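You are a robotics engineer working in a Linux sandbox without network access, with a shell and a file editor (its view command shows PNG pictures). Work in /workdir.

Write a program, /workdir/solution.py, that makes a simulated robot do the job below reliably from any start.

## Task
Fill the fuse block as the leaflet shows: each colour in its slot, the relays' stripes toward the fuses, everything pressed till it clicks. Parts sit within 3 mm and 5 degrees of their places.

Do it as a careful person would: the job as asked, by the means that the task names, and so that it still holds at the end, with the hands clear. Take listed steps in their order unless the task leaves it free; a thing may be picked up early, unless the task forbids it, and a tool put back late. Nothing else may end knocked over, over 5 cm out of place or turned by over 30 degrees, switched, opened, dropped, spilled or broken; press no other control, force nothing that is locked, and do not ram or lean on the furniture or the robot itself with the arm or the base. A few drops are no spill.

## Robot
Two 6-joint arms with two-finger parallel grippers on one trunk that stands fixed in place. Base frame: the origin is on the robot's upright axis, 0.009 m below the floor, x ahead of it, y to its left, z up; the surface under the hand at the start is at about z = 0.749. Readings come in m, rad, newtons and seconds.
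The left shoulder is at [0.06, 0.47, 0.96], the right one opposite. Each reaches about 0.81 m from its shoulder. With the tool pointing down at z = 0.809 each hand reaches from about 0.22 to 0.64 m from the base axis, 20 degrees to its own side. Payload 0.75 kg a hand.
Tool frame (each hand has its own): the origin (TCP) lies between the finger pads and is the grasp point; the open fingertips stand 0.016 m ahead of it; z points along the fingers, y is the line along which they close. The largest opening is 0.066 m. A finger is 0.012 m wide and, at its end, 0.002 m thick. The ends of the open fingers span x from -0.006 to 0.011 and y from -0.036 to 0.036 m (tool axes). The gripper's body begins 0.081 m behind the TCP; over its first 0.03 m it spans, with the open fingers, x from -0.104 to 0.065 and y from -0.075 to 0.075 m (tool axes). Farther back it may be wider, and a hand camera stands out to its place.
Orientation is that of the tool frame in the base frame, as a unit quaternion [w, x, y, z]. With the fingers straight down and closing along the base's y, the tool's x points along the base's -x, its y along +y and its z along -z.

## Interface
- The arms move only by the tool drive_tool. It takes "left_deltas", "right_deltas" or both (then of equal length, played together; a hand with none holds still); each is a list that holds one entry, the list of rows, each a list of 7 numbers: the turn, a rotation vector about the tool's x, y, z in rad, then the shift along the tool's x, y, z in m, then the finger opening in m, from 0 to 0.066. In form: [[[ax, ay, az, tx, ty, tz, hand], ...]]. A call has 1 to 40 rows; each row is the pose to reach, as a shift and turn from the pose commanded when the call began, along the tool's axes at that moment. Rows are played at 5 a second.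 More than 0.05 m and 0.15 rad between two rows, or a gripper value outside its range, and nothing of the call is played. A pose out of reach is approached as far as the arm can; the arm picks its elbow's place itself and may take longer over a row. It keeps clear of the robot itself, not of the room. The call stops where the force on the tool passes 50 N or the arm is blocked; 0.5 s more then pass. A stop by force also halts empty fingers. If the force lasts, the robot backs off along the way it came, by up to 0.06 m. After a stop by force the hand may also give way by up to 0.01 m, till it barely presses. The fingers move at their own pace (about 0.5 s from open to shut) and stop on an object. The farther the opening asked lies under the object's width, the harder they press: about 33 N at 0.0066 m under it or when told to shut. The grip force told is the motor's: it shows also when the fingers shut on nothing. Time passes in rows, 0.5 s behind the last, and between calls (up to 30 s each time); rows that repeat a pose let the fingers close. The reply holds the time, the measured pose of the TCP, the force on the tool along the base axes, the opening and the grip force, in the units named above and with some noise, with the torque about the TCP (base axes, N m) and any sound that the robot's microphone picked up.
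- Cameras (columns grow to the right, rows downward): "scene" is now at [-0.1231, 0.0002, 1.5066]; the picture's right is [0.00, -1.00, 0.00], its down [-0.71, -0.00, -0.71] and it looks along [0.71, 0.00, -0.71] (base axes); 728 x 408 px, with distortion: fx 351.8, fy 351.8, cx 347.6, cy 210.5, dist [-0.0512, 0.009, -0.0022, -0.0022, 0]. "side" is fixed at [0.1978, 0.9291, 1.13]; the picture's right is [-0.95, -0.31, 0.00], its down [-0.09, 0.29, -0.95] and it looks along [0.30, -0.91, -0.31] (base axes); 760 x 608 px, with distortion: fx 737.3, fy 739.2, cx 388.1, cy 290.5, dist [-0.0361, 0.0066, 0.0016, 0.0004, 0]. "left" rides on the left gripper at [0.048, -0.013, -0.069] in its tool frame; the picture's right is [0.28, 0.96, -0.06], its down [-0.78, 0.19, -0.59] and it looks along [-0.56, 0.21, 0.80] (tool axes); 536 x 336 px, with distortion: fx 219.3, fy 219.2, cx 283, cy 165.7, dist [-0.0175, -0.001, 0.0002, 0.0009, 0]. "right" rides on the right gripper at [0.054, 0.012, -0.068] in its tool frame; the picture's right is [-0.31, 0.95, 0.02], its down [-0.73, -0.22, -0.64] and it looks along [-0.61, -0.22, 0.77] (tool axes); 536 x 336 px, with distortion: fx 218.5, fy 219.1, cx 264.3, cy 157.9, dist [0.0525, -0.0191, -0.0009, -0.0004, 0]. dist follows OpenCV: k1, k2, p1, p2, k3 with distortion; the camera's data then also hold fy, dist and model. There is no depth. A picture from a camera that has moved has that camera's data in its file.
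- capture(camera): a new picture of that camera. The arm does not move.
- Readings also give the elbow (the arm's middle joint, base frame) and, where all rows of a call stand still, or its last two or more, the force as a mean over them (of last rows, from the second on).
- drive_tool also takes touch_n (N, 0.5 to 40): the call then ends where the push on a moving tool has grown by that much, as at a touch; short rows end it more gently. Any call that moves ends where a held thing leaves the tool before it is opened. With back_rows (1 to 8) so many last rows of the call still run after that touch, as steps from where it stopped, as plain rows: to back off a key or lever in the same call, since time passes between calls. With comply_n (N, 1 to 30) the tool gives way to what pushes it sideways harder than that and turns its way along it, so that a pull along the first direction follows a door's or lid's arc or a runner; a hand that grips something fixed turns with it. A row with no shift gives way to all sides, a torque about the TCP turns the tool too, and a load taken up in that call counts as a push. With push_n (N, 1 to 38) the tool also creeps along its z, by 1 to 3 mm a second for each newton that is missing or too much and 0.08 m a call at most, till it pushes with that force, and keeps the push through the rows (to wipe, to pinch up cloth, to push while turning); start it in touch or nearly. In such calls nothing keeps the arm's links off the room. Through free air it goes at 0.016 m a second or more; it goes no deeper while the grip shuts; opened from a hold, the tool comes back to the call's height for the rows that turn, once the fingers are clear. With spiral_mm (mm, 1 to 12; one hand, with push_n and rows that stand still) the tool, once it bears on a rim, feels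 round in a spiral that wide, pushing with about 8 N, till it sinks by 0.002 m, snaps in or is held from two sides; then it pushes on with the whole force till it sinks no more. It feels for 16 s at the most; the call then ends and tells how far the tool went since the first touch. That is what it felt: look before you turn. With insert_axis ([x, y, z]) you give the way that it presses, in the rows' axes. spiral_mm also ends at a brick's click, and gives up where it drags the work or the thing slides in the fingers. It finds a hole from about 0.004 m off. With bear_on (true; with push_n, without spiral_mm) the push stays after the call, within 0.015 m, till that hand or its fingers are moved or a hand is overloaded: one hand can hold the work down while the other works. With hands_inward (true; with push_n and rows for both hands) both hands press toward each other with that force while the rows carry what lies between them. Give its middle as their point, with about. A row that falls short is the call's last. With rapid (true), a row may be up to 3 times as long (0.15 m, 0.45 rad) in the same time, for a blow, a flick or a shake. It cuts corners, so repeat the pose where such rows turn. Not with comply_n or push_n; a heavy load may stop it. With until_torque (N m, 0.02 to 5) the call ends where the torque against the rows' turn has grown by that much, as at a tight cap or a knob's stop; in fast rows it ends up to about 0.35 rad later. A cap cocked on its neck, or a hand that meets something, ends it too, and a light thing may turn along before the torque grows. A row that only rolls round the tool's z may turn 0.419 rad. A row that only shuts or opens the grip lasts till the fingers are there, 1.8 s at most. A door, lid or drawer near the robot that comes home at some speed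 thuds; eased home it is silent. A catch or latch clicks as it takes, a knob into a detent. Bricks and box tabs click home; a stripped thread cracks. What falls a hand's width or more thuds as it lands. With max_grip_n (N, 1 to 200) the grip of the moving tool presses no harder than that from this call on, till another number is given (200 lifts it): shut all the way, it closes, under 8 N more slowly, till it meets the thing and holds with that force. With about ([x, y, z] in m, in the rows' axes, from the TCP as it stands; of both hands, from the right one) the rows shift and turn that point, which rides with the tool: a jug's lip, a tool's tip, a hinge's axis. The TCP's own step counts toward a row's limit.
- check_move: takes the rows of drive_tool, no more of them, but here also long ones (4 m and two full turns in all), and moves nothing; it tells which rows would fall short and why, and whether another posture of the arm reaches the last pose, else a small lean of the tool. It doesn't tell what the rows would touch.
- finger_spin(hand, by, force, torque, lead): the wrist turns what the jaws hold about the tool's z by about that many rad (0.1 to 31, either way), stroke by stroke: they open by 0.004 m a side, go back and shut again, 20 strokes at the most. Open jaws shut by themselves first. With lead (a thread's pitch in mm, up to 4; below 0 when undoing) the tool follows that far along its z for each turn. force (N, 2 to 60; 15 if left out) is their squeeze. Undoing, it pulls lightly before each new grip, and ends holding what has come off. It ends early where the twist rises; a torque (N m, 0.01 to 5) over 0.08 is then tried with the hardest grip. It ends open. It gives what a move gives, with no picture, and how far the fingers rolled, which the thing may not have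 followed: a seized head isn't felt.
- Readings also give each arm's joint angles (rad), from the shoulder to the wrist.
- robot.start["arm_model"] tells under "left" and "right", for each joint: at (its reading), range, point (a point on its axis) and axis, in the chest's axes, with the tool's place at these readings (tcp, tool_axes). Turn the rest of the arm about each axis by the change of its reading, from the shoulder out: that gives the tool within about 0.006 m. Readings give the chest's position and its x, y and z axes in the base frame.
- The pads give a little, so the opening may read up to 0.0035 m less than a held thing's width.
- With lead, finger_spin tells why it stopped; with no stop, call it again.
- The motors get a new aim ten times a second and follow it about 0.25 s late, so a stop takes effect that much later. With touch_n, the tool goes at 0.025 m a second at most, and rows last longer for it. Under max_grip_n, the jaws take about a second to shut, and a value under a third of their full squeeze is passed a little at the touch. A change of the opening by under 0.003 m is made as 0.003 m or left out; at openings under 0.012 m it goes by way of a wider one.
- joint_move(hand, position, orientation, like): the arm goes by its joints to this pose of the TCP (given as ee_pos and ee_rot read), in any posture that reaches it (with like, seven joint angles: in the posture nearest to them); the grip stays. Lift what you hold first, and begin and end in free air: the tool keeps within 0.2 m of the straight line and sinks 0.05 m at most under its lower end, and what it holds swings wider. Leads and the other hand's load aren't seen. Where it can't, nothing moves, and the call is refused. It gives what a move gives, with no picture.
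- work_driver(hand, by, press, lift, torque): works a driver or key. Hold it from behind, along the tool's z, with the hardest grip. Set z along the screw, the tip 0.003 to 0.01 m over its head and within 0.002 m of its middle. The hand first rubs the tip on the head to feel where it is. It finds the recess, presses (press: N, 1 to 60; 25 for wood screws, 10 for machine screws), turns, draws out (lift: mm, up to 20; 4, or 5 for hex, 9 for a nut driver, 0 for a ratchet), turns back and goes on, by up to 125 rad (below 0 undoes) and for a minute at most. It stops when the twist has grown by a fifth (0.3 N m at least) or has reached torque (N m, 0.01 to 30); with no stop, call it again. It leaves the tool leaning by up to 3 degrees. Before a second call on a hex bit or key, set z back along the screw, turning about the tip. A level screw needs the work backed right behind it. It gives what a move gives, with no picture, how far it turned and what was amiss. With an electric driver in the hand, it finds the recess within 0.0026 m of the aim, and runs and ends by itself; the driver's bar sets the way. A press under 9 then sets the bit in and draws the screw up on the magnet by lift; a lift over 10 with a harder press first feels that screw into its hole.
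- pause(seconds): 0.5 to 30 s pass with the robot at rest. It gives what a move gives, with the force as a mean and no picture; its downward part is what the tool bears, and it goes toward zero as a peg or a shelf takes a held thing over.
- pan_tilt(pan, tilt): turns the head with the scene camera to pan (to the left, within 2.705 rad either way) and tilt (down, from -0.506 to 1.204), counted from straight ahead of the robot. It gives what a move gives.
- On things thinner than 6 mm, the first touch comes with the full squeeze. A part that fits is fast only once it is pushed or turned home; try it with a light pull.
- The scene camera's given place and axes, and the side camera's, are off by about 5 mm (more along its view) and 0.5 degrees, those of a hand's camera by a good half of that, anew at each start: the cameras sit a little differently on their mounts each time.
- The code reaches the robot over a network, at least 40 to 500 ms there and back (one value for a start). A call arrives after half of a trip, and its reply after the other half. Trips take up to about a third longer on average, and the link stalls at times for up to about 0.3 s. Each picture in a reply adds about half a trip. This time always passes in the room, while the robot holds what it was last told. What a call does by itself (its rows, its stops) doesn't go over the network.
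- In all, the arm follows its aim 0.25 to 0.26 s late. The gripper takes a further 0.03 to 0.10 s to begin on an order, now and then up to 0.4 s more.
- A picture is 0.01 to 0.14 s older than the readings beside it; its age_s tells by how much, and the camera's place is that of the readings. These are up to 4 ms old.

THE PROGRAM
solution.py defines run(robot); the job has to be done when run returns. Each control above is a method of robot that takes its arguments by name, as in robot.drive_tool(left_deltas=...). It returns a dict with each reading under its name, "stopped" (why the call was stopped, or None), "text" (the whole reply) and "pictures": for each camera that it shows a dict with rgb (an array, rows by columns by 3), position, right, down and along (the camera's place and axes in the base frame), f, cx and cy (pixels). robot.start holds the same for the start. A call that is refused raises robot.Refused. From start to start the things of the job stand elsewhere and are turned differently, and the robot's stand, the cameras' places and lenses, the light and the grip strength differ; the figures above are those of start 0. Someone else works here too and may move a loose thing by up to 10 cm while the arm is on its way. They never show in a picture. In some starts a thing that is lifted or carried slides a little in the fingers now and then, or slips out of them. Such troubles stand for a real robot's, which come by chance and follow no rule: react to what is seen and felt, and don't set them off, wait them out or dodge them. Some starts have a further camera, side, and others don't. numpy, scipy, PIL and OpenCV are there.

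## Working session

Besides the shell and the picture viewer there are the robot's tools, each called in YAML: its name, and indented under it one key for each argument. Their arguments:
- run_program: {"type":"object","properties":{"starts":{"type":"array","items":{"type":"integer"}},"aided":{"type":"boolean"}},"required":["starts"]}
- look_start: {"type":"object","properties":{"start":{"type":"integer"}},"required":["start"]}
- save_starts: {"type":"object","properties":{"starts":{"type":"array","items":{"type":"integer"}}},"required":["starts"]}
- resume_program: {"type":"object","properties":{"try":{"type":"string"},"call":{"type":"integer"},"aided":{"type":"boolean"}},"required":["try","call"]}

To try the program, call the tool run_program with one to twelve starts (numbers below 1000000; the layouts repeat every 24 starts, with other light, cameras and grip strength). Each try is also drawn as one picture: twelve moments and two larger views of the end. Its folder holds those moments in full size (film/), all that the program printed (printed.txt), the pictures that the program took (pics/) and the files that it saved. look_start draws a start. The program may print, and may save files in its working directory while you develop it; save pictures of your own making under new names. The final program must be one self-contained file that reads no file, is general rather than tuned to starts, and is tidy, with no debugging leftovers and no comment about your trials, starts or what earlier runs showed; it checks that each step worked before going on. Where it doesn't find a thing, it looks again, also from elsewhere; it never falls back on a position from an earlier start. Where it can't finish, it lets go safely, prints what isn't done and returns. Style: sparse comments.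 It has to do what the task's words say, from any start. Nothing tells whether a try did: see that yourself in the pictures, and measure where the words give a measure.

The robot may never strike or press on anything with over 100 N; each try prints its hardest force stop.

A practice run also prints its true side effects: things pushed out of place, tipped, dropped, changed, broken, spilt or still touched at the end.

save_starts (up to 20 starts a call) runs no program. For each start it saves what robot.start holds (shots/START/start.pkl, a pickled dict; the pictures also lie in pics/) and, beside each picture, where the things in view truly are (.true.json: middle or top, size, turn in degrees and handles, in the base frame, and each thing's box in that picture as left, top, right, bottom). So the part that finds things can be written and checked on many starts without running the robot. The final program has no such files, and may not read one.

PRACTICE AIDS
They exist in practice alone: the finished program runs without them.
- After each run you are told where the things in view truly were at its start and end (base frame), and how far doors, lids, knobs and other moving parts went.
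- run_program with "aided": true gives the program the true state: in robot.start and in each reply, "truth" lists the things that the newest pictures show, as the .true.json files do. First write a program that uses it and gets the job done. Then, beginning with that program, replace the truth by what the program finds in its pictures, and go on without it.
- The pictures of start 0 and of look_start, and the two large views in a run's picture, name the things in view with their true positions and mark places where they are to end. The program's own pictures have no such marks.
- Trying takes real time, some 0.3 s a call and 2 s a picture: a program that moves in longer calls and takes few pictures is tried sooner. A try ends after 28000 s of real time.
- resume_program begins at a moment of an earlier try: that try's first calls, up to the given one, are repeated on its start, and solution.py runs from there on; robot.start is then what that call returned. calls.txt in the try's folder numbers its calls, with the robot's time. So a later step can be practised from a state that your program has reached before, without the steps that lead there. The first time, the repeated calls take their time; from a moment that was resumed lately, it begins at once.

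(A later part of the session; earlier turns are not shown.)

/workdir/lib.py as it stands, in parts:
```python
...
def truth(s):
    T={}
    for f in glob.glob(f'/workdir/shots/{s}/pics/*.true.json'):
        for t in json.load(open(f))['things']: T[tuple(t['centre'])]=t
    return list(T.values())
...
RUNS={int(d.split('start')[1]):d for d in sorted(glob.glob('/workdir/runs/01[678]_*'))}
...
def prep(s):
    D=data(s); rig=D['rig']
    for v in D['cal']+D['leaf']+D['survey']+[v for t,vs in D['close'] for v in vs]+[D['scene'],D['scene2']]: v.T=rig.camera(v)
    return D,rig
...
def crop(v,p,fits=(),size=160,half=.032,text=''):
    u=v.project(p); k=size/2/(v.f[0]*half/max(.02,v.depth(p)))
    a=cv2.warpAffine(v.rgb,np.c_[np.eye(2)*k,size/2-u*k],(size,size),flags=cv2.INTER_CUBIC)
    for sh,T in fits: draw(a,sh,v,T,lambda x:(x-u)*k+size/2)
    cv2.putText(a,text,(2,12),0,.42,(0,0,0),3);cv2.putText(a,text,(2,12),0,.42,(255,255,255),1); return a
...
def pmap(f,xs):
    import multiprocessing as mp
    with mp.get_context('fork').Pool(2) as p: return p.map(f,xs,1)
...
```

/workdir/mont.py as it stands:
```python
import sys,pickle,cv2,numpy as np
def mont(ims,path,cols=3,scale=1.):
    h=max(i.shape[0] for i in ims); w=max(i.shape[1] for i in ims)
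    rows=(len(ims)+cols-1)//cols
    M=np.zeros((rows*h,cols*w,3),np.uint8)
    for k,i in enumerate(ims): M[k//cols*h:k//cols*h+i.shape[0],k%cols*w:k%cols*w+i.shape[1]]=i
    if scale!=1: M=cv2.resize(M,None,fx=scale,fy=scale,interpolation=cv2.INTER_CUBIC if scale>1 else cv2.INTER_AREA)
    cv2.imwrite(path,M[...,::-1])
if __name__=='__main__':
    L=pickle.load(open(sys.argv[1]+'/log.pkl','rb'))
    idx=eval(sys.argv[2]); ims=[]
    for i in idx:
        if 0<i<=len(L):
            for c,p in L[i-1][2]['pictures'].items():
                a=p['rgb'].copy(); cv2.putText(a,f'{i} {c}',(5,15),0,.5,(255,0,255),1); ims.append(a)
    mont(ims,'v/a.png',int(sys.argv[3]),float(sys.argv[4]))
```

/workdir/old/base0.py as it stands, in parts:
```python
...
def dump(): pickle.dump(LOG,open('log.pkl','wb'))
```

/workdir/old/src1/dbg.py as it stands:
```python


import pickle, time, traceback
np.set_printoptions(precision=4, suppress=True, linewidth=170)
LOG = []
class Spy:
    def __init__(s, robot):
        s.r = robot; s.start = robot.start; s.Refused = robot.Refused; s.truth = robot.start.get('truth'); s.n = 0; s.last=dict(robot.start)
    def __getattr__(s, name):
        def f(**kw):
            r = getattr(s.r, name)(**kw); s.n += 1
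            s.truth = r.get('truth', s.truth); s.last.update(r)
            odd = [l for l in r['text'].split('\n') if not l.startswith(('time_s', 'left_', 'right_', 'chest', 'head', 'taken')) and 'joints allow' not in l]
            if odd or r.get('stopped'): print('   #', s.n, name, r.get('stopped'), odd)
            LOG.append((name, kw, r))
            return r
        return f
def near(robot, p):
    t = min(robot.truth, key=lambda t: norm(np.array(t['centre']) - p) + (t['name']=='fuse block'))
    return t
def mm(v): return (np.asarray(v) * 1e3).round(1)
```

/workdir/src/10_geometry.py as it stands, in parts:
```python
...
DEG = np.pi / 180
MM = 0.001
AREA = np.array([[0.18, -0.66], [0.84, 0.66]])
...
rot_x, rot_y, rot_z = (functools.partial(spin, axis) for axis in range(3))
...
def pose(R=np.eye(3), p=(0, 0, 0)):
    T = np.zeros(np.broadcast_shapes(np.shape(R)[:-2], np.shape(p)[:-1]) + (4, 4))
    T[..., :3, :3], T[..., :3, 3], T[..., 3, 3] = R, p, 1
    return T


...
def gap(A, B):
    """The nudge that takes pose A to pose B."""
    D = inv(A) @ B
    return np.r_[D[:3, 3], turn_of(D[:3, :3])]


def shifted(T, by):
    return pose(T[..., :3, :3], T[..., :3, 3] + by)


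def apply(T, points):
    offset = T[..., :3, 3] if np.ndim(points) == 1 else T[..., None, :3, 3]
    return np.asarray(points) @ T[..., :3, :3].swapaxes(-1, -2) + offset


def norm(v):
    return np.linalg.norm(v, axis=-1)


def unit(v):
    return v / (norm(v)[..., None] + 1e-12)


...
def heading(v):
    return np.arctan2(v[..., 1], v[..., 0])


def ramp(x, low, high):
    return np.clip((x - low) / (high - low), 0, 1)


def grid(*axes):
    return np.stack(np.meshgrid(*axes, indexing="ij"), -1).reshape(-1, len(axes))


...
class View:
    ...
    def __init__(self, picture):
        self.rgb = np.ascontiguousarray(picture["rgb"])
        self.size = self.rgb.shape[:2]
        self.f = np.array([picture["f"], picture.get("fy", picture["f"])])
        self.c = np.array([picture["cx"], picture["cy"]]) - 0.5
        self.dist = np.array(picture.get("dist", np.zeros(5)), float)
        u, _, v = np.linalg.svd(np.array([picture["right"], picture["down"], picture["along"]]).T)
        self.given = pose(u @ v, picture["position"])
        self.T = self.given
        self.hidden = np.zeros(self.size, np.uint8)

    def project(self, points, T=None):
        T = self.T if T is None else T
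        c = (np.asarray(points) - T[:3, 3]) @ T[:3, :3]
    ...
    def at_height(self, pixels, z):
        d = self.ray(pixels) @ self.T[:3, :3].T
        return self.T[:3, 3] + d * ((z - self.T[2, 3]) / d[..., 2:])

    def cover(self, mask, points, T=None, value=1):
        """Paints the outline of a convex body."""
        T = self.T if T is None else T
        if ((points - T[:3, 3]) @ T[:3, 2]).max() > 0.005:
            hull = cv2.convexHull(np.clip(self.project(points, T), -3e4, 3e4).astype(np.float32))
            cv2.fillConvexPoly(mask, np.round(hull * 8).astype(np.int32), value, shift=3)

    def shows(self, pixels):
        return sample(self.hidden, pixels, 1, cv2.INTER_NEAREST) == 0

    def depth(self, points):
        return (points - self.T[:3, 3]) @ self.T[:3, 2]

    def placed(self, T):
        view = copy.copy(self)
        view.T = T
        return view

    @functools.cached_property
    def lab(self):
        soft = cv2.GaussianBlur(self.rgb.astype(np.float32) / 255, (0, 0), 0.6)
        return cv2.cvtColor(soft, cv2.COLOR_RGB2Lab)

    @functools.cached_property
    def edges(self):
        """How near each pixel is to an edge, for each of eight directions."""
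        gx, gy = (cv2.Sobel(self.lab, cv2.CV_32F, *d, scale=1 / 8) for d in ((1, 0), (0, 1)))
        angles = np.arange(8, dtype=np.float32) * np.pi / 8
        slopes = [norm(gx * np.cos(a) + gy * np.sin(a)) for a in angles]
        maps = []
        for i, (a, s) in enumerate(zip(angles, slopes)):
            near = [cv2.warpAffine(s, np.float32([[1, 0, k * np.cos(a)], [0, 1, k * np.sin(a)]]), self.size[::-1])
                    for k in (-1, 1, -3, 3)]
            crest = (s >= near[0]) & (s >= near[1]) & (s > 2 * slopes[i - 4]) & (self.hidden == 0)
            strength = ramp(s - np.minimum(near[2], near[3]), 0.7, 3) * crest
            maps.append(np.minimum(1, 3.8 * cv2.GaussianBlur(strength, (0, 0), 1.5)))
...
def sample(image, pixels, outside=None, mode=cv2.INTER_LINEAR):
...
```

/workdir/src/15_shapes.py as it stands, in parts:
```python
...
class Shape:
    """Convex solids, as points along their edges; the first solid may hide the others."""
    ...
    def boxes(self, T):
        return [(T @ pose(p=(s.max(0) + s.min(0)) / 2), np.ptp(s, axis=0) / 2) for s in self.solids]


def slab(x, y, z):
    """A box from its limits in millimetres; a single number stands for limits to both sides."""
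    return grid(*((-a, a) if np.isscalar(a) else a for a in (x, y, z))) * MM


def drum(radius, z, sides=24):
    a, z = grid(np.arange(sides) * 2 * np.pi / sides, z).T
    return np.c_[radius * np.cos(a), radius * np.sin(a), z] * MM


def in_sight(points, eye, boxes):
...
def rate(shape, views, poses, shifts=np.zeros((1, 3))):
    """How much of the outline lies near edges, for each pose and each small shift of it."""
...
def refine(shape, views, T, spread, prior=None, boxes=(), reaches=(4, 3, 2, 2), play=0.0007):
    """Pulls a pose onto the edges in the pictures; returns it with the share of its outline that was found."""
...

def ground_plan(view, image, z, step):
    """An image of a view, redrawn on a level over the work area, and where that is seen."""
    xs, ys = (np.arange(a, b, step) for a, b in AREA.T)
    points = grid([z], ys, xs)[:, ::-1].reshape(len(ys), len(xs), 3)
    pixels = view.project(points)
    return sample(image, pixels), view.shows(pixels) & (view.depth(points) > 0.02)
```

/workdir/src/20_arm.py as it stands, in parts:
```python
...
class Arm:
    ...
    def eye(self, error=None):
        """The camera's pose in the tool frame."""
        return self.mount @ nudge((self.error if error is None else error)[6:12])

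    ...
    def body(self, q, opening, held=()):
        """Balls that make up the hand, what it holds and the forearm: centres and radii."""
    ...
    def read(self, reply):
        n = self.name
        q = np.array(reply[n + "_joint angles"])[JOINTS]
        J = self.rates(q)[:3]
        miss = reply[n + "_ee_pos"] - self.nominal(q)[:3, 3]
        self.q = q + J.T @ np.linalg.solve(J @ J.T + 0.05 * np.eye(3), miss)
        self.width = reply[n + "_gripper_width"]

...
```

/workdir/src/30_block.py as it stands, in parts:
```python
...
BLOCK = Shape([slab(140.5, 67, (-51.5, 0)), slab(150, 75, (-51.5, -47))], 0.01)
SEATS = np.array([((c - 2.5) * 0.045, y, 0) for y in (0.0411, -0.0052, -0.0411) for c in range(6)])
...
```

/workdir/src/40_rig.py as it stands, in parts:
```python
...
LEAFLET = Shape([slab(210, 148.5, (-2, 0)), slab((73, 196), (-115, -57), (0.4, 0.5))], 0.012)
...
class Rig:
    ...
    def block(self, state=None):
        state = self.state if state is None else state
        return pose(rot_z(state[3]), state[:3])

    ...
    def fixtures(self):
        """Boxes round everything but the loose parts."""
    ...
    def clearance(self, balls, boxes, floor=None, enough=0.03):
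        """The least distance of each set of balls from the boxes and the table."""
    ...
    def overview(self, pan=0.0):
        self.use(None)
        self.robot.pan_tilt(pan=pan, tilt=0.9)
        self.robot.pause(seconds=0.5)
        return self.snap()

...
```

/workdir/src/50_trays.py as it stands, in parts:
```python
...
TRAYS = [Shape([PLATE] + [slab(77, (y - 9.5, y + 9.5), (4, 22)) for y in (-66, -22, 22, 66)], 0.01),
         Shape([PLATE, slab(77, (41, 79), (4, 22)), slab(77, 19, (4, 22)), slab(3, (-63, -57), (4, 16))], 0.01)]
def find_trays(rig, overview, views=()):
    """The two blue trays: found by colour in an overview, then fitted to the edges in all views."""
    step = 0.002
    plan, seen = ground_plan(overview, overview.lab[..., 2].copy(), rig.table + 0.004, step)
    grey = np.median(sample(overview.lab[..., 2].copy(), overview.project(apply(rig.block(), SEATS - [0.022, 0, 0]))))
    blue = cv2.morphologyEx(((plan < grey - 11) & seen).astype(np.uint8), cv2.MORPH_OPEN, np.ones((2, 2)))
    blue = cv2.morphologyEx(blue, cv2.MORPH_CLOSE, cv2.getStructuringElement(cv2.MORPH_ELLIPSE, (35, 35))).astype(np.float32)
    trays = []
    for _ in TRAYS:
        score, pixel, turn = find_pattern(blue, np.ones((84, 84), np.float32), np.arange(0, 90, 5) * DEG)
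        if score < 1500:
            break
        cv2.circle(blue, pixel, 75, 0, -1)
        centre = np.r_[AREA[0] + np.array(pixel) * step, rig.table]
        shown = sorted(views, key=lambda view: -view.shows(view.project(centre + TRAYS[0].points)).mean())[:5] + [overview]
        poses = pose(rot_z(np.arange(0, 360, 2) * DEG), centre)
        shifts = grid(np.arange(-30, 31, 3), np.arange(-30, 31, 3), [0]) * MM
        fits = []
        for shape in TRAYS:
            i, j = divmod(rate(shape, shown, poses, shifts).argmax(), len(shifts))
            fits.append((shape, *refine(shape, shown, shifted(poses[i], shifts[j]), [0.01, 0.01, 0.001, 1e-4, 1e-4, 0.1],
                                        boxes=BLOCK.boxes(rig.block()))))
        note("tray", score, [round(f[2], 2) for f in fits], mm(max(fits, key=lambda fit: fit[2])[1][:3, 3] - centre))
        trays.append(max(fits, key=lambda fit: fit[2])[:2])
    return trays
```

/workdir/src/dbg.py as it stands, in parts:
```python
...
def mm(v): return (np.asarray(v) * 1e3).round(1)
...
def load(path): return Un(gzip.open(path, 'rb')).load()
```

View /workdir/v/a.png

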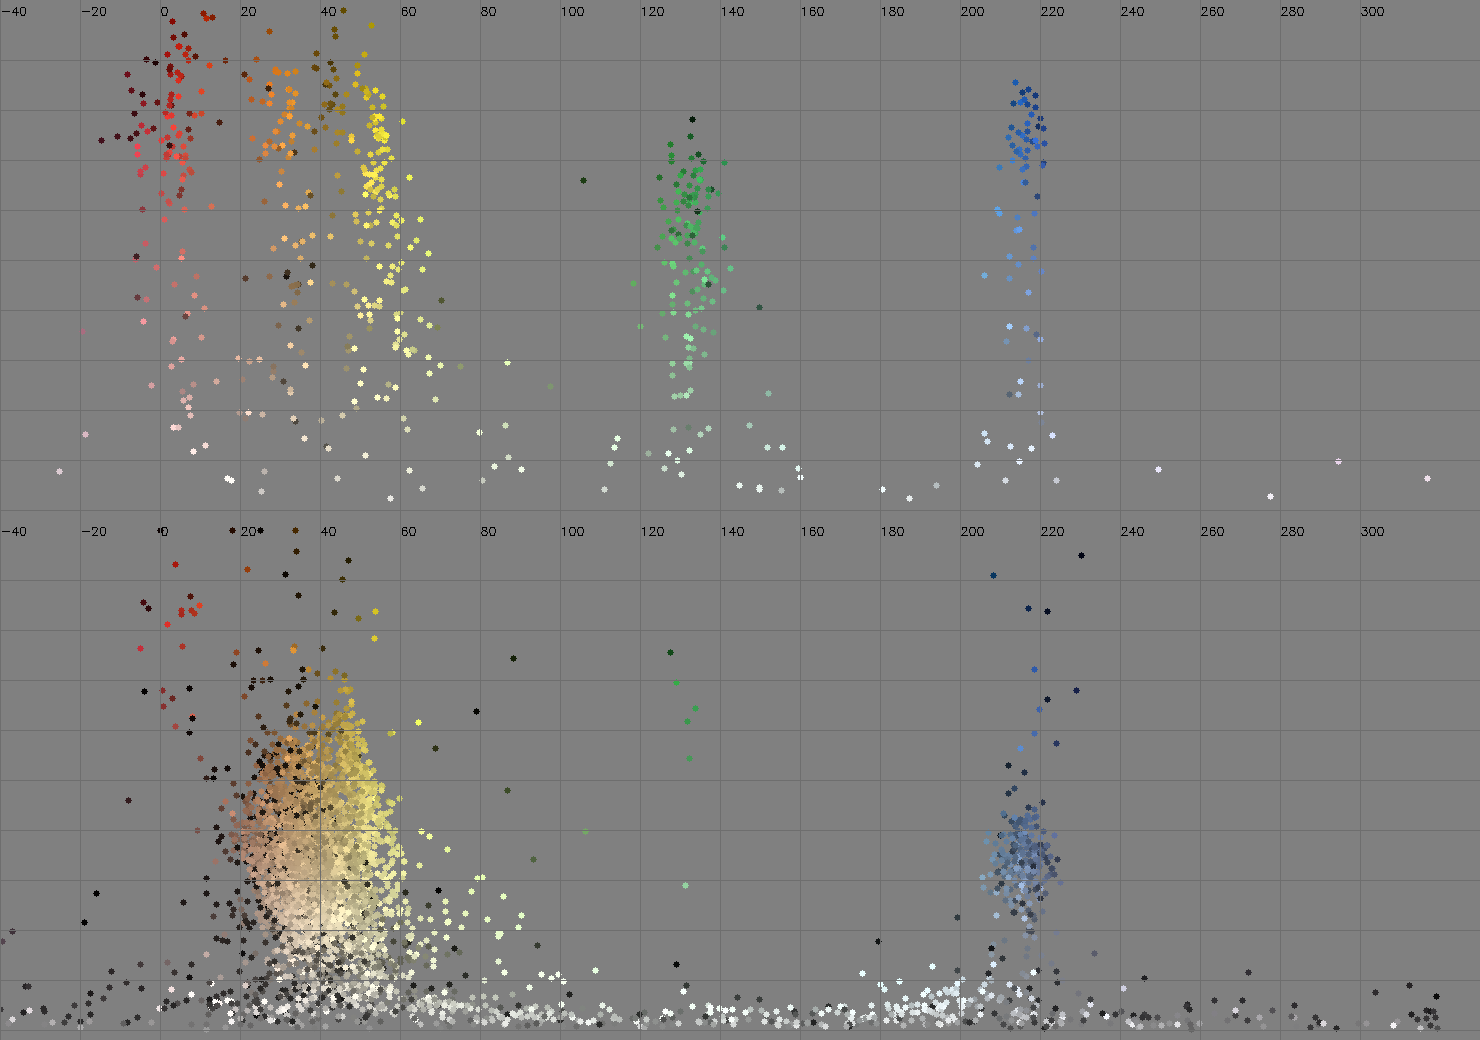

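```bash
cd /workdir && python - <<'E'
import re
p='src/10_geometry.py'; s=open(p).read()
s=s.replace('''        self.hidden = np.zeros(self.size, np.uint8)

''','''        self.hidden = np.zeros(self.size, np.uint8)
        self.grey, self.paints = np.full(3, 128.), None

''')
s=s.replace('''    def placed(self, T):
        view = copy.copy(self)
        view.T = T
        return view
''','''    def placed(self, T):
        view = copy.copy(self)
        view.T = T
        return view

    def around(self, point, half=0.05):
        """The part of the picture round a point."""
        reach = 1.3 * half * self.f[0] / max(self.depth(point), 0.04)
        (u0, v0), (u1, v1) = np.clip(np.clip(self.project(point), 0, self.size[::-1]) + [[-reach], [reach]], 0, None).astype(int)
        view = copy.copy(self)
        for name in ("rgb", "hidden", "lab", "hsv", "paints"):
            setattr(view, name, getattr(self, name)[v0:v1, u0:u1].copy())
        view.size, view.c = view.rgb.shape[:2], self.c - [u0, v0]
        vars(view).pop("edges", None)
        return view

    @functools.cached_property
    def hsv(self):
        """Hue (degrees), saturation and brightness, all against the block's grey."""
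        balanced = cv2.GaussianBlur(self.rgb.astype(np.float32), (0, 0), 0.7) / self.grey
        return cv2.cvtColor(np.minimum(balanced, 255 / self.grey.max()).astype(np.float32), cv2.COLOR_RGB2HSV)
''')
s=s.replace('''def ground_plan''','''def ground_plan''')
open(p,'w').write(s)
p='src/50_trays.py'; s=open(p).read()
s=s.replace('''    plan, seen = ground_plan(overview, overview.lab[..., 2].copy(), rig.table + 0.004, step)
    grey = np.median(sample(overview.lab[..., 2].copy(), overview.project(apply(rig.block(), SEATS - [0.022, 0, 0]))))
    blue = cv2.morphologyEx(((plan < grey - 11) & seen).astype(np.uint8), cv2.MORPH_OPEN, np.ones((2, 2)))
''','''    hue, saturation, _ = cv2.split(overview.hsv)
    plan, seen = ground_plan(overview, np.uint8((abs(hue - 218) < 25) & (saturation > 0.13)), rig.table + 0.004, step)
    blue = cv2.morphologyEx(plan * seen, cv2.MORPH_OPEN, np.ones((3, 3)))
''').replace("[round(f[2], 2) for f in fits]","np.round([f[2] for f in fits], 2)").replace("[:5] + [overview]","[:3] + [overview]")
open(p,'w').write(s)
E
cat > src/55_parts.py <<'E'


# ---------------------------------------------------------------- the loose parts

COLOURS = "red", "orange", "yellow", "green", "blue", "black", "white"
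RED, ORANGE, YELLOW, GREEN, BLUE, BLACK, WHITE = range(7)
HUES = np.array([(-2, 17), (27, 11), (54, 15), (132, 32), (218, 24)])


def tints(hue):
    """How well hues match each of the bright colours."""
    return ramp(HUES[:, 1] - abs((hue[..., None] - HUES[:, 0] + 180) % 360 - 180), -3, 3).astype(np.float32)


def find_paints(rig, view):
    """Maps of where each colour shows that the table, the trays and the block don't account for."""
    table, plate, rail, plain, gaudy = range(5)
    labels = np.zeros(view.size, np.uint8)
    bodies = [(apply(T, solid), rail if i else plate) for shape, T in rig.trays for i, solid in enumerate(shape.solids)]
    bodies += [(apply(rig.block(), BLOCK.solids[1]), rail), (apply(rig.block(), BLOCK.solids[0]), plain)]
    bodies += [(apply(rig.block(), SEATS[-1] + drum(12, (0, 3))), gaudy), (apply(rig.leaflet, LEAFLET.points), gaudy)]
    bodies += [(apply(rig.block() @ T, kind.shape.solids[0]), gaudy) for kind, T in rig.seated.values()]
    for points, label in bodies:
        view.cover(labels, points, value=label)
    may_be = [cv2.dilate(np.uint8(labels == label), np.ones((5, 5))) for label in range(5)]

    hue, saturation, value = cv2.split(view.hsv)
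    small, bare = view.hsv[2::4, 2::4], ((labels == table) & (view.hidden == 0) & (abs(hue - 45) < 35) & (value > 0.5))[2::4, 2::4]
    weight = bare + np.float32(1e-4)
    for _ in range(3):
        wood = cv2.GaussianBlur(small * weight[..., None], (0, 0), 10) / cv2.GaussianBlur(weight, (0, 0), 10)[..., None]
        weight = (bare / (1 + norm((small - wood) / [10, 0.08, 0.4]) ** 4) + 1e-4).astype(np.float32)
    wood_hue, wood_saturation, wood_value = cv2.split(cv2.resize(wood, view.size[::-1]))
    shade = 0.3 * np.clip(1 - value / wood_value, 0, 0.5)
    richer = ramp(saturation - wood_saturation - shade + 0.02 * np.clip(abs(hue - wood_hue) - 8, 0, 40), 0.07, 0.2)
    paler = ramp(saturation / (wood_saturation + 0.01), 0.7, 0.45)

    paints = np.zeros(view.size + (7,), np.float32)
    paints[..., :5] = tints(hue) * (ramp(saturation * np.minimum(1, 2.5 * value), 0.15, 0.35) * np.where(may_be[table], richer, 1))[..., None]
    paints[..., BLUE] *= np.where(may_be[plate], ramp(saturation, 0.5, 0.62), 1)
    neutral = ramp(saturation, 0.27, 0.17) * np.where(may_be[table], paler, 1) * (1 - may_be[rail])
    neutral *= 1 - may_be[plate] * tints(hue)[..., BLUE] * ramp(saturation, 0.08, 0.16)
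    paints[..., BLACK] = np.maximum(ramp(value, 0.42, 0.28) * ramp(saturation * value, 0.2, 0.12), neutral * ramp(value, 1.1, 0.8))
    paints[..., WHITE] = neutral * ramp(value, 0.6, 0.9)
    paints[..., BLACK:] *= 1 - may_be[plain][..., None]
    view.paints = paints * (1 - (may_be[gaudy] | view.hidden))[..., None]
    view.blind = may_be[gaudy] | may_be[plain]


def spot_paints(rig, views):
    """Places where the views agree on a part-sized patch of one colour: strength, colour, point."""
    step, heights = 0.004, rig.table + np.array([5, 14, 24, 34, 58]) * MM
    votes = []
    for z in heights:
        total, weights = 0, 5
        points = ground_points(z, step)
        for view in views:
            pixels = view.project(points)
            weight = view.shows(pixels) * (view.depth(points) > 0.02) / np.clip(norm(points - view.T[:3, 3]), 0.15, 0.35) ** 2
            weight *= in_sight(points, view.T[:3, 3], BLOCK.boxes(rig.block())[:1] + LEAFLET.boxes(rig.leaflet)[:1])
            total, weights = total + sample(view.paints, pixels) * weight[..., None], weights + weight[..., None]
        share = (total / weights).astype(np.float32)
        votes.append(cv2.GaussianBlur(share, (0, 0), 0.006 / step) - cv2.GaussianBlur(share, (0, 0), 0.03 / step))
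    votes = np.array(votes)
    peaks = np.argwhere((votes == ndimage.maximum_filter(votes, (7, 9, 9, 1))) & (votes > 0.12))
    return sorted(((votes[k, v, u, c], c, np.r_[AREA[0] + step * np.array([u, v]), heights[k]]) for k, v, u, c in peaks),
                  key=lambda spot: -spot[0])
E
python - <<'E'
p='/workdir/src/15_shapes.py'; s=open(p).read()
s=s.replace('''def ground_plan(view, image, z, step):
    """An image of a view, redrawn on a level over the work area, and where that is seen."""
    xs, ys = (np.arange(a, b, step) for a, b in AREA.T)
    points = grid([z], ys, xs)[:, ::-1].reshape(len(ys), len(xs), 3)
''','''def ground_points(z, step):
    xs, ys = (np.arange(a, b, step) for a, b in AREA.T)
    return grid([z], ys, xs)[:, ::-1].reshape(len(ys), len(xs), 3)


def ground_plan(view, image, z, step):
    """An image of a view, redrawn on a level over the work area, and where that is seen."""
    points = ground_points(z, step)
''')
open(p,'w').write(s)
E
cat >> lib.py <<'E'
def prep2(s):
    D,rig=prep(s); grey={}
    D['all']=D['cal']+D['leaf']+D['survey']+[v for t,vs in D['close'] for v in vs]+[D['scene'],D['scene2']]
    P=apply(rig.block(),grid((-90,-45,0,45,90),(-60,-50,-40,-25,-5,10,40,60),[0])*MM)
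    for arm in rig.arms+[None]:
        grey[arm]=np.median([np.median(sample(v.rgb,v.project(P))[v.shows(v.project(P))],0) for v in D['cal']+[D['scene']] if v.arm is arm],0)
    for v in D['all']: v.grey=grey[v.arm]
    f=f'/workdir/cache/trays{s}.pkl'
    if not os.path.exists(f): pickle.dump([(TRAYS.index(sh),T) for sh,T in find_trays(rig,D['scene'],D['survey'])],open(f,'wb'))
    rig.trays=[(TRAYS[i],T) for i,T in pickle.load(open(f,'rb'))]
    return D,rig
PAL=np.array([(255,0,0),(255,128,0),(255,255,0),(0,255,0),(0,80,255),(200,0,255),(255,255,255)])
def pv(v): return np.clip(v.paints@PAL,0,255).astype(np.uint8)
E
mkdir -p cache; cat > t1.py <<'E'
exec(open('lib.py').read())
note=lambda *a:0
def one(s):
    D,rig=prep2(s); t0=time.time(); vs=D['survey']+[D['scene']]
    for v in vs: find_paints(rig,v)
    t1=time.time(); sp=spot_paints(rig,vs)
    tr=[t for t in truth(s) if t['name']!='fuse block']
    best=[max([(round(float(x[0]),2),COLOURS[x[1]]) for x in sp if norm(x[2]-t['centre'])<.019],default=(0,t['name'],t['centre'])) for t in tr]
    print(s,len(rig.trays),round(t1-t0,1),round(time.time()-t1,1),len(sp),sorted(best)[:3])
    v=D['scene']; a,_=ground_plan(v,v.rgb,rig.table+.01,.002)
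    for x in sp:
        u=tuple(((v.at_height(v.project(x[2]),rig.table+.01)[:2]-AREA[0])/.002).astype(int).tolist()); cv2.circle(a,u,int(4+x[0]*22),PAL[x[1]].tolist(),1)
    return np.ascontiguousarray(a.transpose(1,0,2)[::-1,::-1]),vs[11].rgb,pv(vs[11])
R=pmap(one,sorted(RUNS))
mont([a for r in R[::4] for a in r],'v/a.png',3,.9)
E
python t1.py 2>&1 | cut -c1-190
```

```text
0 2 1.4 2.7 155 [(0, 'cube relay', [0.469, 0.372, 0.777]), (0.22, 'white'), (0.4, 'white')]
1 2 1.3 2.7 118 [(0, 'cube relay', [0.511, -0.243, 0.761]), (0.37, 'black'), (0.37, 'yellow')]
2 2 1.4 3.1 170 [(0.14, 'white'), (0.32, 'orange'), (0.41, 'white')]
3 2 1.3 2.7 147 [(0, 'cube relay', [0.501, 0.254, 0.764]), (0.45, 'black'), (0.48, 'green')]
4 2 1.2 3.2 144 [(0.32, 'white'), (0.42, 'white'), (0.45, 'black')]
5 2 1.3 3.6 106 [(0, 'cube relay', [0.53, -0.219, 0.764]), (0.34, 'black'), (0.42, 'yellow')]
6 2 1.4 3.0 136 [(0, 'cube relay', [0.518, -0.291, 0.767]), (0.38, 'yellow'), (0.41, 'orange')]
7 2 1.1 2.4 173 [(0.46, 'black'), (0.48, 'black'), (0.53, 'black')]
8 2 1.5 2.8 129 [(0, 'cube relay', [0.56, -0.231, 0.767]), (0.28, 'white'), (0.4, 'black')]
9 2 1.4 2.9 157 [(0, 'cube relay', [0.475, -0.358, 0.774]), (0.37, 'black'), (0.4, 'black')]
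11 2 1.1 2.6 125 [(0, 'cube relay', [0.58, -0.153, 0.776]), (0, 'flasher can', [0.601, -0.261, 0.779]), (0.45, 'black')]
12 2 1.3 2.5 105 [(0.29, 'orange'), (0.58, 'black'), (0.59, 'yellow')]
13 2 1.2 3.0 175 [(0, 'cube relay', [0.55, -0.206, 0.771]), (0.26, 'black'), (0.5, 'black')]
14 2 1.3 3.2 157 [(0, 'cube relay', [0.541, -0.333, 0.76]), (0.32, 'black'), (0.42, 'yellow')]
15 2 1.3 2.7 166 [(0, 'cube relay', [0.483, -0.128, 0.772]), (0.29, 'black'), (0.34, 'yellow')]
16 2 1.5 2.9 165 [(0, 'cube relay', [0.434, 0.399, 0.773]), (0, 'cube relay', [0.458, 0.35, 0.773]), (0.23, 'white')]
17 2 1.4 2.9 161 [(0.13, 'white'), (0.35, 'black'), (0.36, 'white')]
18 2 1.2 2.7 154 [(0.12, 'orange'), (0.37, 'black'), (0.44, 'blue')]
19 2 1.2 2.7 187 [(0, 'cube relay', [0.52, 0.413, 0.76]), (0.41, 'black'), (0.5, 'blue')]
20 2 1.6 3.9 117 [(0, 'cube relay', [0.527, -0.22, 0.772]), (0.48, 'yellow'), (0.48, 'yellow')]
21 2 1.5 2.9 199 [(0, 'cube relay', [0.454, -0.21, 0.763]), (0.23, 'yellow'), (0.25, 'black')]
22 2 1.3 2.9 157 [(0, 'cube relay', [0.535, -0.186, 0.773]), (0, 'cube relay', [0.554, -0.258, 0.773]), (0.47, 'red')]
23 2 1.3 3.1 103 [(0, 'blade fuse', [0.515, 0.436, 0.753]), (0, 'cube relay', [0.559, -0.255, 0.777]), (0.4, 'black')]
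34 2 1.3 3.0 184 [(0, 'cube relay', [0.533, -0.379, 0.765]), (0.44, 'black'), (0.44, 'white')]
```

View /workdir/v/a.png

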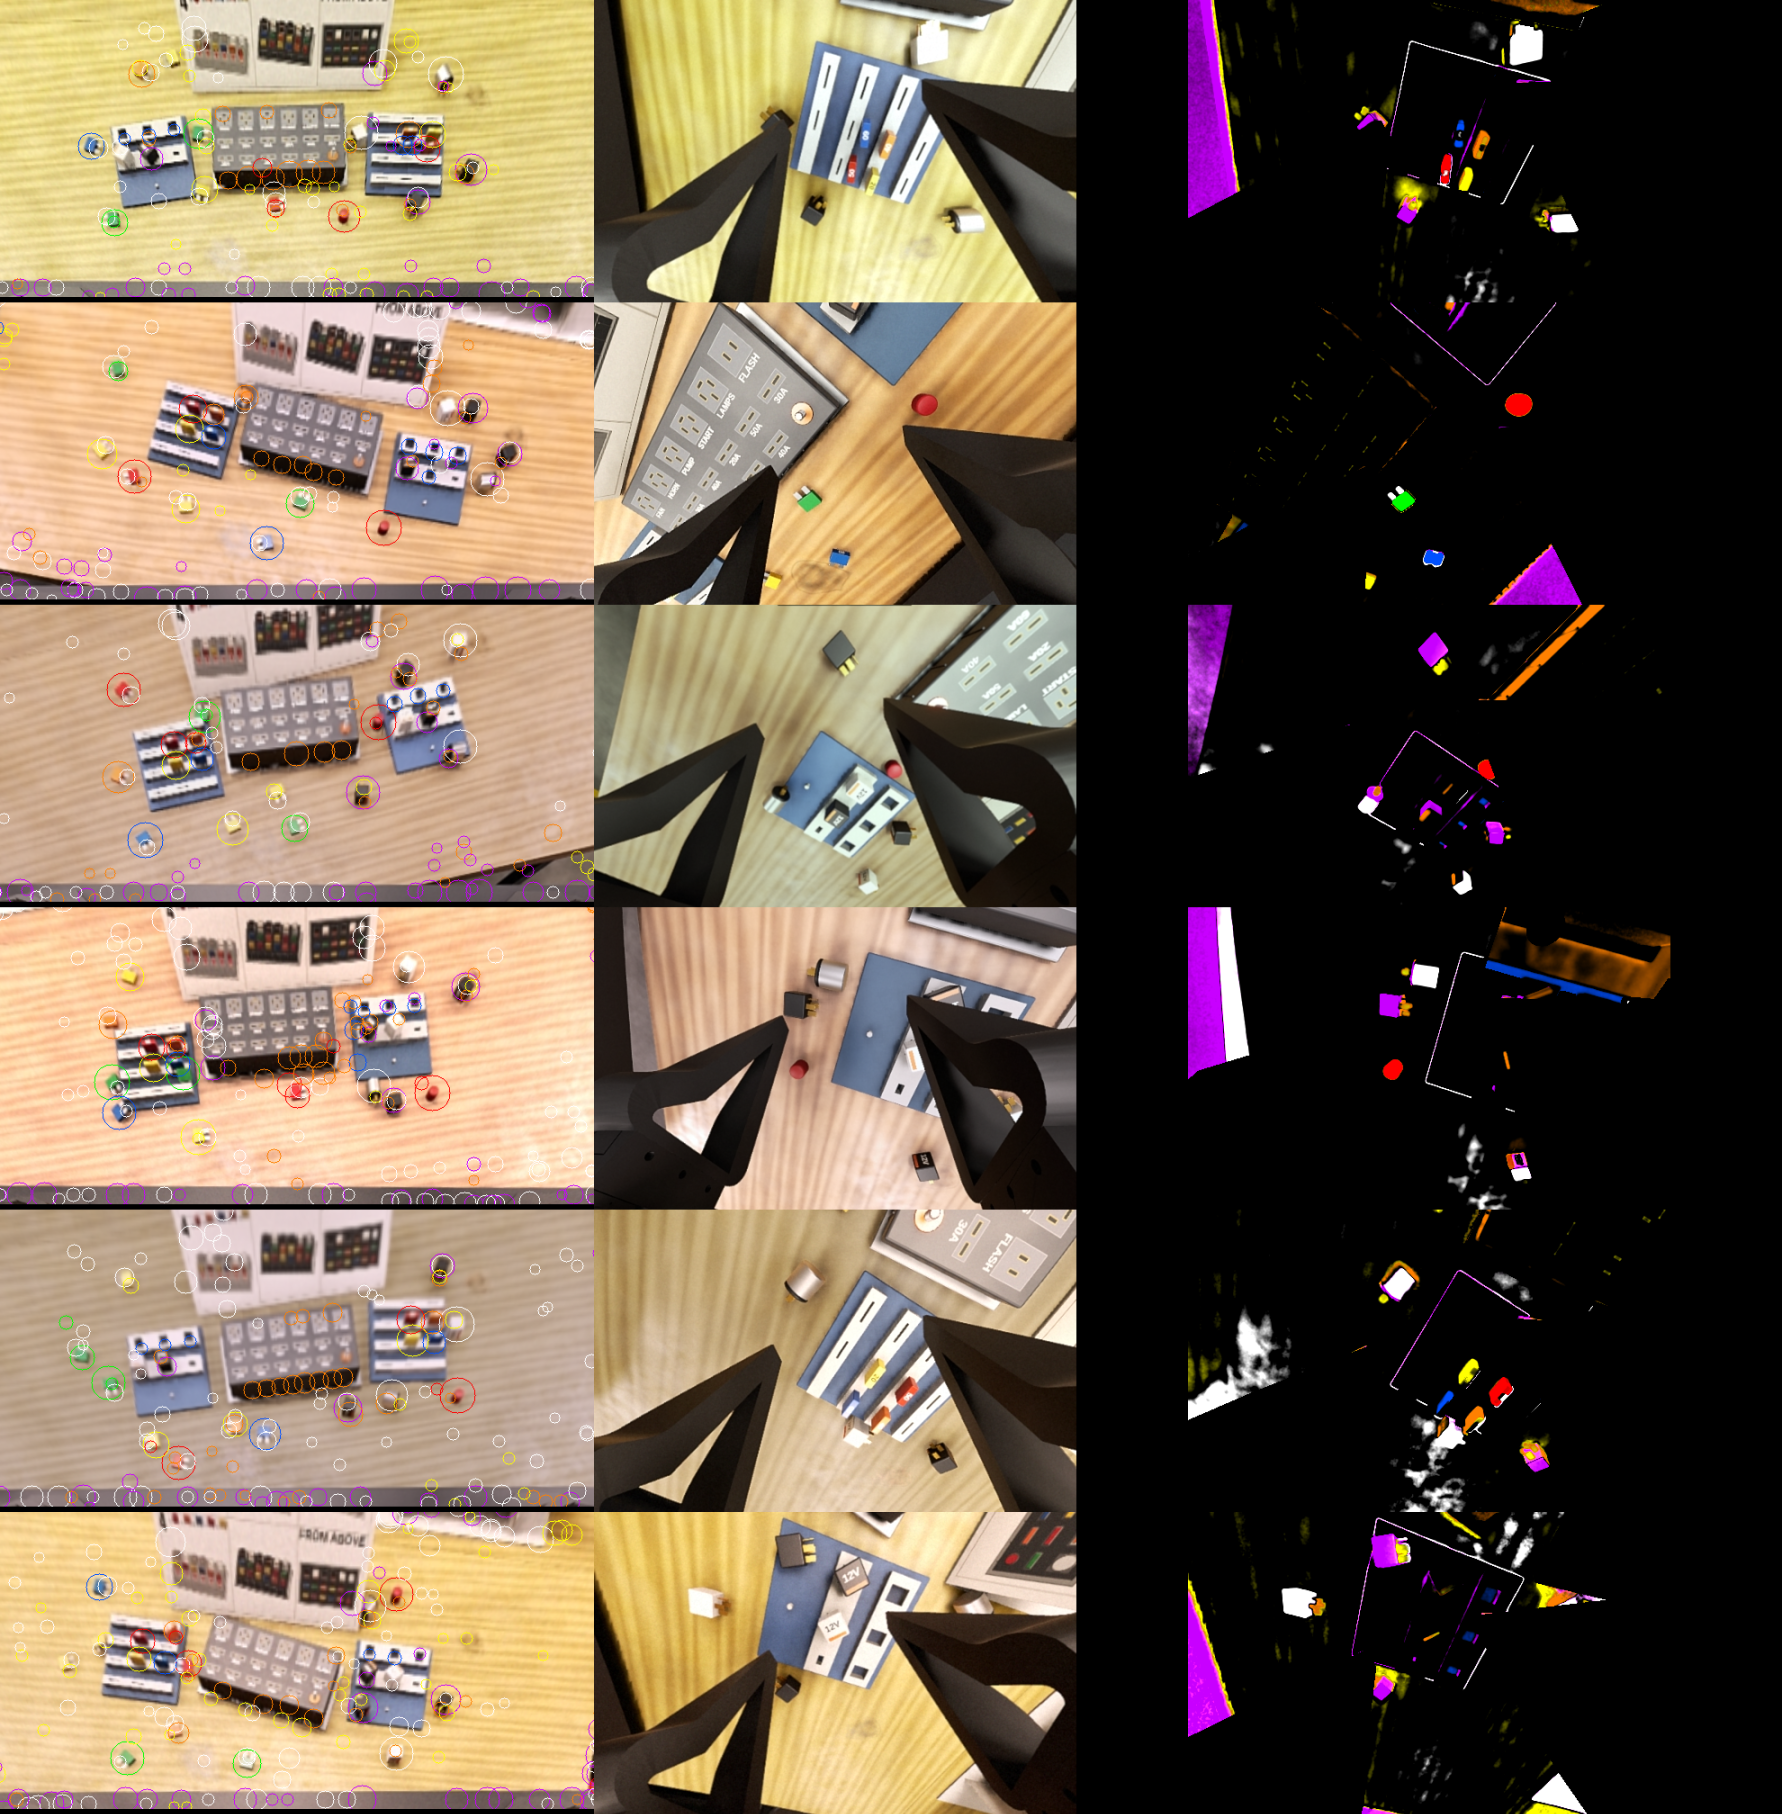

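```bash
cd /workdir && python - <<'E'
p='src/55_parts.py'; s=open(p).read()
s=s.replace('''    bodies += [(apply(rig.block(), SEATS[-1] + drum(12, (0, 3))), gaudy), (apply(rig.leaflet, LEAFLET.points), gaudy)]
''','''    sheet = apply(rig.leaflet, LEAFLET.points)
    bodies += [(apply(rig.block(), SEATS[-1] + drum(12, (0, 3))), gaudy), (np.r_[sheet, np.minimum(sheet, [9, 9, rig.table])], gaudy),
               (grid((0.1, 0.19), np.linspace(-0.62, 0.62, 30), (rig.table, rig.table + 0.06)), gaudy)]
''')
s=s.replace('''    paints[..., BLACK:] *= 1 - may_be[plain][..., None]
''','''    paints[..., BLACK:] *= 1 - may_be[plain][..., None]
    paints[..., :BLACK] *= 1 - (may_be[plain] * ramp(saturation * value, 0.4, 0.25))[..., None]
''').replace("    view.blind = may_be[gaudy] | may_be[plain]\n","")
s+='''

class Kind:
    """A sort of part. Its frame lies in the middle of its body, z away from the blades."""

    def __init__(self, name, body, blades, alike, same, colours, round_=False):
        self.name, self.colours, self.round = name, colours, round_
        self.body, self.shape = Shape([body], 0.006 - 0.002 * round_), Shape([body] + blades, 0.0022)
        self.half = body.max(0)
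        self.alike, self.same = pose(alike), pose(same)
        self.core = grid(*[(-0.62, 0, 0.62) if round_ else (-0.8, -0.3, 0.3, 0.8)] * 3) * self.half

    @functools.cached_property
    def turns(self):
        """All the ways that the body can lie, coarsely; the square ones come first."""
        angles = grid(np.arange(0, 91, 15), np.arange(0, 180, 180 if self.round else 15), np.arange(0, 360, 10))
        tilt, roll, yaw = angles[np.argsort((angles[:, :2] % 90 > 0).sum(1), kind="stable")].T * DEG
        turns = rot_z(yaw) @ rot_x(tilt) @ rot_z(roll)
        keys = (turns * [0, 0, 1] if self.round else turns).reshape(-1, 9)
        new, kept = np.ones(len(turns), bool), []
        while new.any():
            kept.append(turns[new.argmax()])
            new &= (keys @ (kept[-1] @ self.alike[:, :3, :3]).reshape(-1, 9).T).max(1) < (0.99 if self.round else 2.975)
        return np.array(kept)


def blade(x, y, along_x, width, z):
    a, b = (width / 2, 0.4) if along_x else (0.4, width / 2)
    return slab((x - a, x + a), (y - b, y + b), z)


HALF_TURNS = rot_z(np.array([0, np.pi]))
ROLLS = np.concatenate([rot_x(flip) @ rot_z(np.arange(0, 180, 15) * DEG) for flip in (0, np.pi)])
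FUSE = Kind("fuse", slab(14.6, 4.45, 10.8), [blade(x, 0, True, 8, (-23.5, -10.8)) for x in (-8, 8)],
            np.array([np.eye(3), rot_x(np.pi)]), HALF_TURNS, (RED, ORANGE, YELLOW, GREEN, BLUE))
RELAY = Kind("relay", slab(14, 14, 12.5),
             [blade(x, y, y > 5, 6.3, (-24.5, -12.5)) for x, y in ((0, 8.7), (-8.3, 1), (8.3, 1), (0, -7.9))],
             Rotation.create_group("O").as_matrix(), np.eye(3)[None], (BLACK, WHITE))
CAN = Kind("can", drum(15, (-15.5, 15.5)), [blade(x, 0, False, 6.3, (-27.5, -15.5)) for x in (-5.9, 5.9)],
           ROLLS, HALF_TURNS, (WHITE,), True)
CAP = Kind("cap", drum(11, (-11, 11)), [], np.eye(3)[None], rot_z(np.arange(0, 360, 15) * DEG), (RED,), True)
KINDS = FUSE, RELAY, CAN, CAP
STRIPE = grid(np.linspace(-9, 9, 7), [-10.5], [12.5]) * MM


class Part:
    """A loose part as fitted to some views: its pose, its colour and how well they bear it out."""

    def __init__(self, kind, T, share, views, boxes):
        self.kind, self.T, self.share = kind, T, share
        points = apply(T, kind.core)
        seen = [(view, view.project(points[in_sight(points, view.T[:3, 3], boxes)])) for view in views]
        hsv = np.concatenate([sample(view.hsv, pixels, None, cv2.INTER_NEAREST)[view.shows(pixels)]
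                              for view, pixels in seen if len(pixels)] + [np.zeros((1, 3))])
        hue, saturation, value = hsv.T
        if kind in (FUSE, CAP):
            votes = ramp(saturation, 0.4, 0.7) * ramp(value, 0.2, 1) @ tints(hue) / len(hsv)
            self.colour = max(kind.colours, key=votes.item)
            self.fill = np.mean(np.maximum(tints(hue)[:, self.colour] * ramp(saturation, 0.3, 0.65), 0.5 * ramp(saturation, 0.6, 0.7)))
        else:
            self.colour = BLACK if kind is RELAY and np.percentile(value, 25) < 0.5 else WHITE
            self.fill = np.mean(ramp(saturation * np.minimum(value, 1), 0.3, 0.15))
        self.stats = np.percentile(value, (10, 25, 50))
        self.stripe = self.stripe_evidence(views, boxes) if kind is RELAY else 0
        self.score = share + 0.15 * self.stripe

    def stripe_evidence(self, views, boxes):
        """From -1, where the views show no stripe at its place, to 1, where they do."""
        total, weights = 0, 0.5
        for view in views:
            points = apply(self.T, np.r_[STRIPE, STRIPE * [1, -1, 1]])
            pixels = view.project(points)
            weight = ramp(unit(view.T[:3, 3] - points[3]) @ self.T[:3, 2], 0.15, 0.5)
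            weight *= np.mean(view.shows(pixels) & in_sight(points, view.T[:3, 3], boxes)) ** 3
            hue, saturation, value = sample(view.hsv, pixels, None, cv2.INTER_NEAREST).T
            orange = np.median((saturation * np.minimum(1, 2.5 * value) * (abs(hue - 28) < 22)).reshape(2, -1), 1)
            total, weights = total + weight * (2 * ramp(orange[0] - orange[1], 0.03, 0.25) - 1), weights + weight
        return total / weights


def fit_part(rig, kind, views, point, colour=None, reach=0.012):
    """The likeliest part of a kind near a point, or None."""
    boxes = rig.fixtures()
    shifts = grid(*[np.arange(-reach, reach + MM, 0.002)] * 3)
    ball = (point + shifts)[:, None], np.array([kind.half.min()])
    room = rig.clearance(ball, boxes)
    shifts = shifts[(room > -0.003) & (room < 0.014)]
    if not len(shifts):
        return None
    appeal = -norm(shifts) * 5
    for view in views * (colour is not None):
        paint = cv2.GaussianBlur(view.paints[..., colour], (0, 0), 0.006 * view.f[0] / max(view.depth(point), 0.05))
        appeal += sample(paint, view.project(point + shifts)) / len(views)
    shifts = shifts[np.argsort(-appeal)[:160000 // len(kind.turns)]]
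    poses = pose(kind.turns, point)
    scores = np.concatenate([rate(kind.body, views, chunk, shifts) for chunk in np.array_split(poses, 16)])
    poses, scores = shifted(poses, shifts[scores.argmax(1)]), scores.max(1) + 0.03 * (abs(kind.turns[:, 2]).max(1) > 0.999)

    spread = [0.004] * 3 + [0.2] * 3
    bodies = [refine(kind.body, views, T, spread, boxes=boxes) for T in poses[np.argsort(-scores)[:6]]]
    T = max(bodies, key=lambda fit: fit[1])[0]
    parts = [Part(kind, *refine(kind.shape, views, T @ A, spread, boxes=boxes, reaches=(3, 2, 2)), views, boxes) for A in kind.alike]
    best = max(parts, key=lambda part: part.score)
    rivals = [part.score for part in parts if min(norm(gap(part.T @ S, best.T)[3:]) for S in kind.same) > 0.3]
    best.margin = best.score - max(rivals, default=0)
    return best


def views_of(rig, views, point, count):
    """A few of the views that show a point well, from sides that differ, cut down to its surroundings."""
    ring = point + grid((-0.016, 0, 0.016), (-0.016, 0, 0.016), [0.004])
    boxes = rig.fixtures()
    places = np.array([view.T[:3, 3] for view in views])
    worth = np.array([np.mean(view.shows(view.project(ring)) & (view.depth(ring) > 0.03)) for view in views]) ** 3
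    worth *= in_sight(ring, places[:, None], boxes).mean(1) * [view.f[0] for view in views] / norm(places - point)
    chosen = []
    while len(chosen) < count and worth.max() > 100:
        i = worth.argmax()
        chosen.append(views[i].around(point))
        worth *= ramp(norm(unit(places - point) - unit(places[i] - point)), 0, 0.4) ** 0.5
    return chosen
'''
open(p,'w').write(s)
E
cat > t1.py <<'E'
exec(open('lib.py').read())
print([len(k.turns) for k in KINDS])
KN={'blade fuse':FUSE,'cube relay':RELAY,'flasher can':CAN}
def one(s):
    D,rig=prep2(s); ims=[]
    for t,vs in D['close']:
        if t['name'] not in KN: continue
        t0=time.time(); p=np.array(t['centre']); k=KN[t['name']]
        for v in vs: find_paints(rig,v)
        vs=[v.around(p) for v in vs]
        c=np.argmax(sum(sample(v.paints,v.project(p+k.core*.5)).mean(0) for v in vs)[:5]) if k is FUSE else None
        P=fit_part(rig,k,vs,p,c)
        e=apply(P.T,[0,0,-.006])-p
        print(s,k.name,COLOURS[P.colour],np.round([P.share,P.fill,P.stripe,P.margin],2),mm(e),t['tilt'],round(np.arccos(P.T[2,2])/DEG),t['yaw'],round(heading(P.T[:3,0])/DEG),P.stats.round(2),round(time.time()-t0,1))
        ims+=[crop(v,p,[(k.shape,P.T)],text=f'{P.share:.2f}') for v in vs]
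    return ims
mont(sum(pmap(one,eval(sys.argv[1])),[]),'v/a.png',12)
E
python t1.py [0,6] 2>&1 | cut -c1-190
```

```text
[1926, 315, 136, 154]
6 fuse green [0.82 0.93 0.   0.26] [ 7.9  5.4 -4.7] 95 96 69.0 69 [0.49 0.87 0.98] 0.7
0 fuse red [0.87 0.87 0.   0.31] [ 3.2  0.7 -2. ] 90 92 -170.0 9 [1.19 1.24 1.62] 1.0
6 fuse yellow [0.85 0.91 0.   0.27] [ 7.5  2.8 -4.4] 90 91 -15.0 165 [1.27 1.82 2.03] 0.7
0 fuse yellow [0.86 0.89 0.   0.28] [ 2.5  0.  -1.3] 90 91 85.0 86 [1.54 1.7  1.78] 0.6
0 fuse green [0.84 0.57 0.   0.25] [ 0.2 -1.6 -3.5] 90 91 173.0 173 [0.61 0.77 1.29] 0.6
6 fuse orange [0.87 0.62 0.   0.2 ] [ 6.7  3.1 -6.3] 4 4 94.0 -86 [0.95 1.15 1.69] 0.8
0 fuse yellow [0.73 0.39 0.   0.22] [ 1.9 -3.  -5.1] 90 71 21.0 20 [1.48 1.86 1.91] 0.6
6 fuse red [0.9  0.58 0.   0.22] [ 8.2  5.2 -5.8] 0 1 -94.0 -93 [0.39 1.07 1.78] 0.8
0 relay white [0.77 0.89 0.83 0.25] [ 3.5  2.3 -5.7] 0 2 45.0 45 [0.22 0.53 0.82] 0.9
6 fuse yellow [0.9  0.58 0.   0.26] [ 7.3  5.2 -4.8] 0 2 -94.0 86 [0.72 1.33 1.65] 0.8
0 fuse orange [0.87 0.68 0.   0.31] [ 2.9 -0.  -0.7] 90 90 148.0 148 [1.32 1.63 1.73] 0.7
6 fuse yellow [0.89 0.63 0.   0.34] [ 6.8  7.9 -5.8] 90 90 -152.0 -151 [1.4  2.02 2.06] 0.8
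0 relay white [0.77 0.93 0.86 0.25] [ 1.9 -0.8 -1.9] 0 1 151.0 151 [1.31 1.84 1.97] 1.0
6 fuse blue [0.87 0.72 0.   0.3 ] [ 6.2  7.2 -4.9] 85 86 67.0 -113 [0.74 1.31 1.48] 0.8
0 fuse green [0.92 0.35 0.   0.33] [ 3.1  1.1 -1.7] 90 92 6.0 -174 [1.09 1.48 1.53] 0.8
6 fuse red [0.86 0.67 0.   0.29] [ 6.   4.9 -3.3] 90 90 89.0 -91 [1.3  1.36 1.79] 0.8
0 fuse blue [0.89 0.54 0.   0.34] [ 1.1 -1.6 -2.9] 90 91 159.0 160 [0.81 1.09 1.4 ] 0.8
6 fuse green [0.86 0.45 0.   0.29] [ 6.1  6.8 -4.1] 90 92 2.0 2 [0.93 1.46 1.6 ] 0.8
0 relay black [0.66 0.86 0.57 0.1 ] [ 2.3  0.3 -3.6] 90 89 73.0 29 [0.2  0.49 0.6 ] 1.3
6 relay black [0.38 0.84 0.8  0.04] [19.1  2.9 -5. ] 90 80 175.0 -91 [0.15 0.46 0.68] 1.3
0 can white [0.83 0.92 0.   0.08] [ 1.4 -0.5 -1.1] 90 91 25.0 -26 [0.24 1.14 1.54] 1.3
6 can white [0.82 0.9  0.   0.05] [ 7.7  3.7 -4.2] 90 90 -23.0 -111 [0.79 1.13 1.4 ] 1.4
0 fuse yellow [0.92 0.54 0.   0.19] [ 0.8  0.5 -1.8] 0 0 -92.0 -92 [0.96 1.26 1.39] 0.7
0 fuse red [0.85 0.68 0.   0.19] [-0.7  1.1 -2.9] 1 0 99.0 -81 [0.54 0.77 1.34] 0.6
6 relay black [0.61 0.93 0.55 0.21] [ 8.   4.1 -5.8] 0 0 119.0 120 [0.15 0.28 0.53] 1.3
0 relay black [0.73 0.86 0.02 0.12] [ 0.9 -0.7 -3.9] 90 92 149.0 -34 [0.31 0.4  0.58] 0.8
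6 relay black [0.72 0.92 0.34 0.12] [10.   7.1 -7.8] 90 89 151.0 150 [0.15 0.18 0.26] 1.3
0 relay white [0.7  0.96 0.59 0.13] [ 1.   0.8 -1.1] 90 92 -63.0 -50 [0.95 1.6  1.75] 0.9
6 relay white [0.79 0.95 0.86 0.25] [ 7.9  3.9 -3.7] 0 2 -44.0 -44 [1.35 1.59 1.89] 1.0
6 relay white [0.74 0.91 0.62 0.22] [ 9.4  4.  -3.4] 90 91 73.0 -105 [1.12 1.5  1.9 ] 0.9
```

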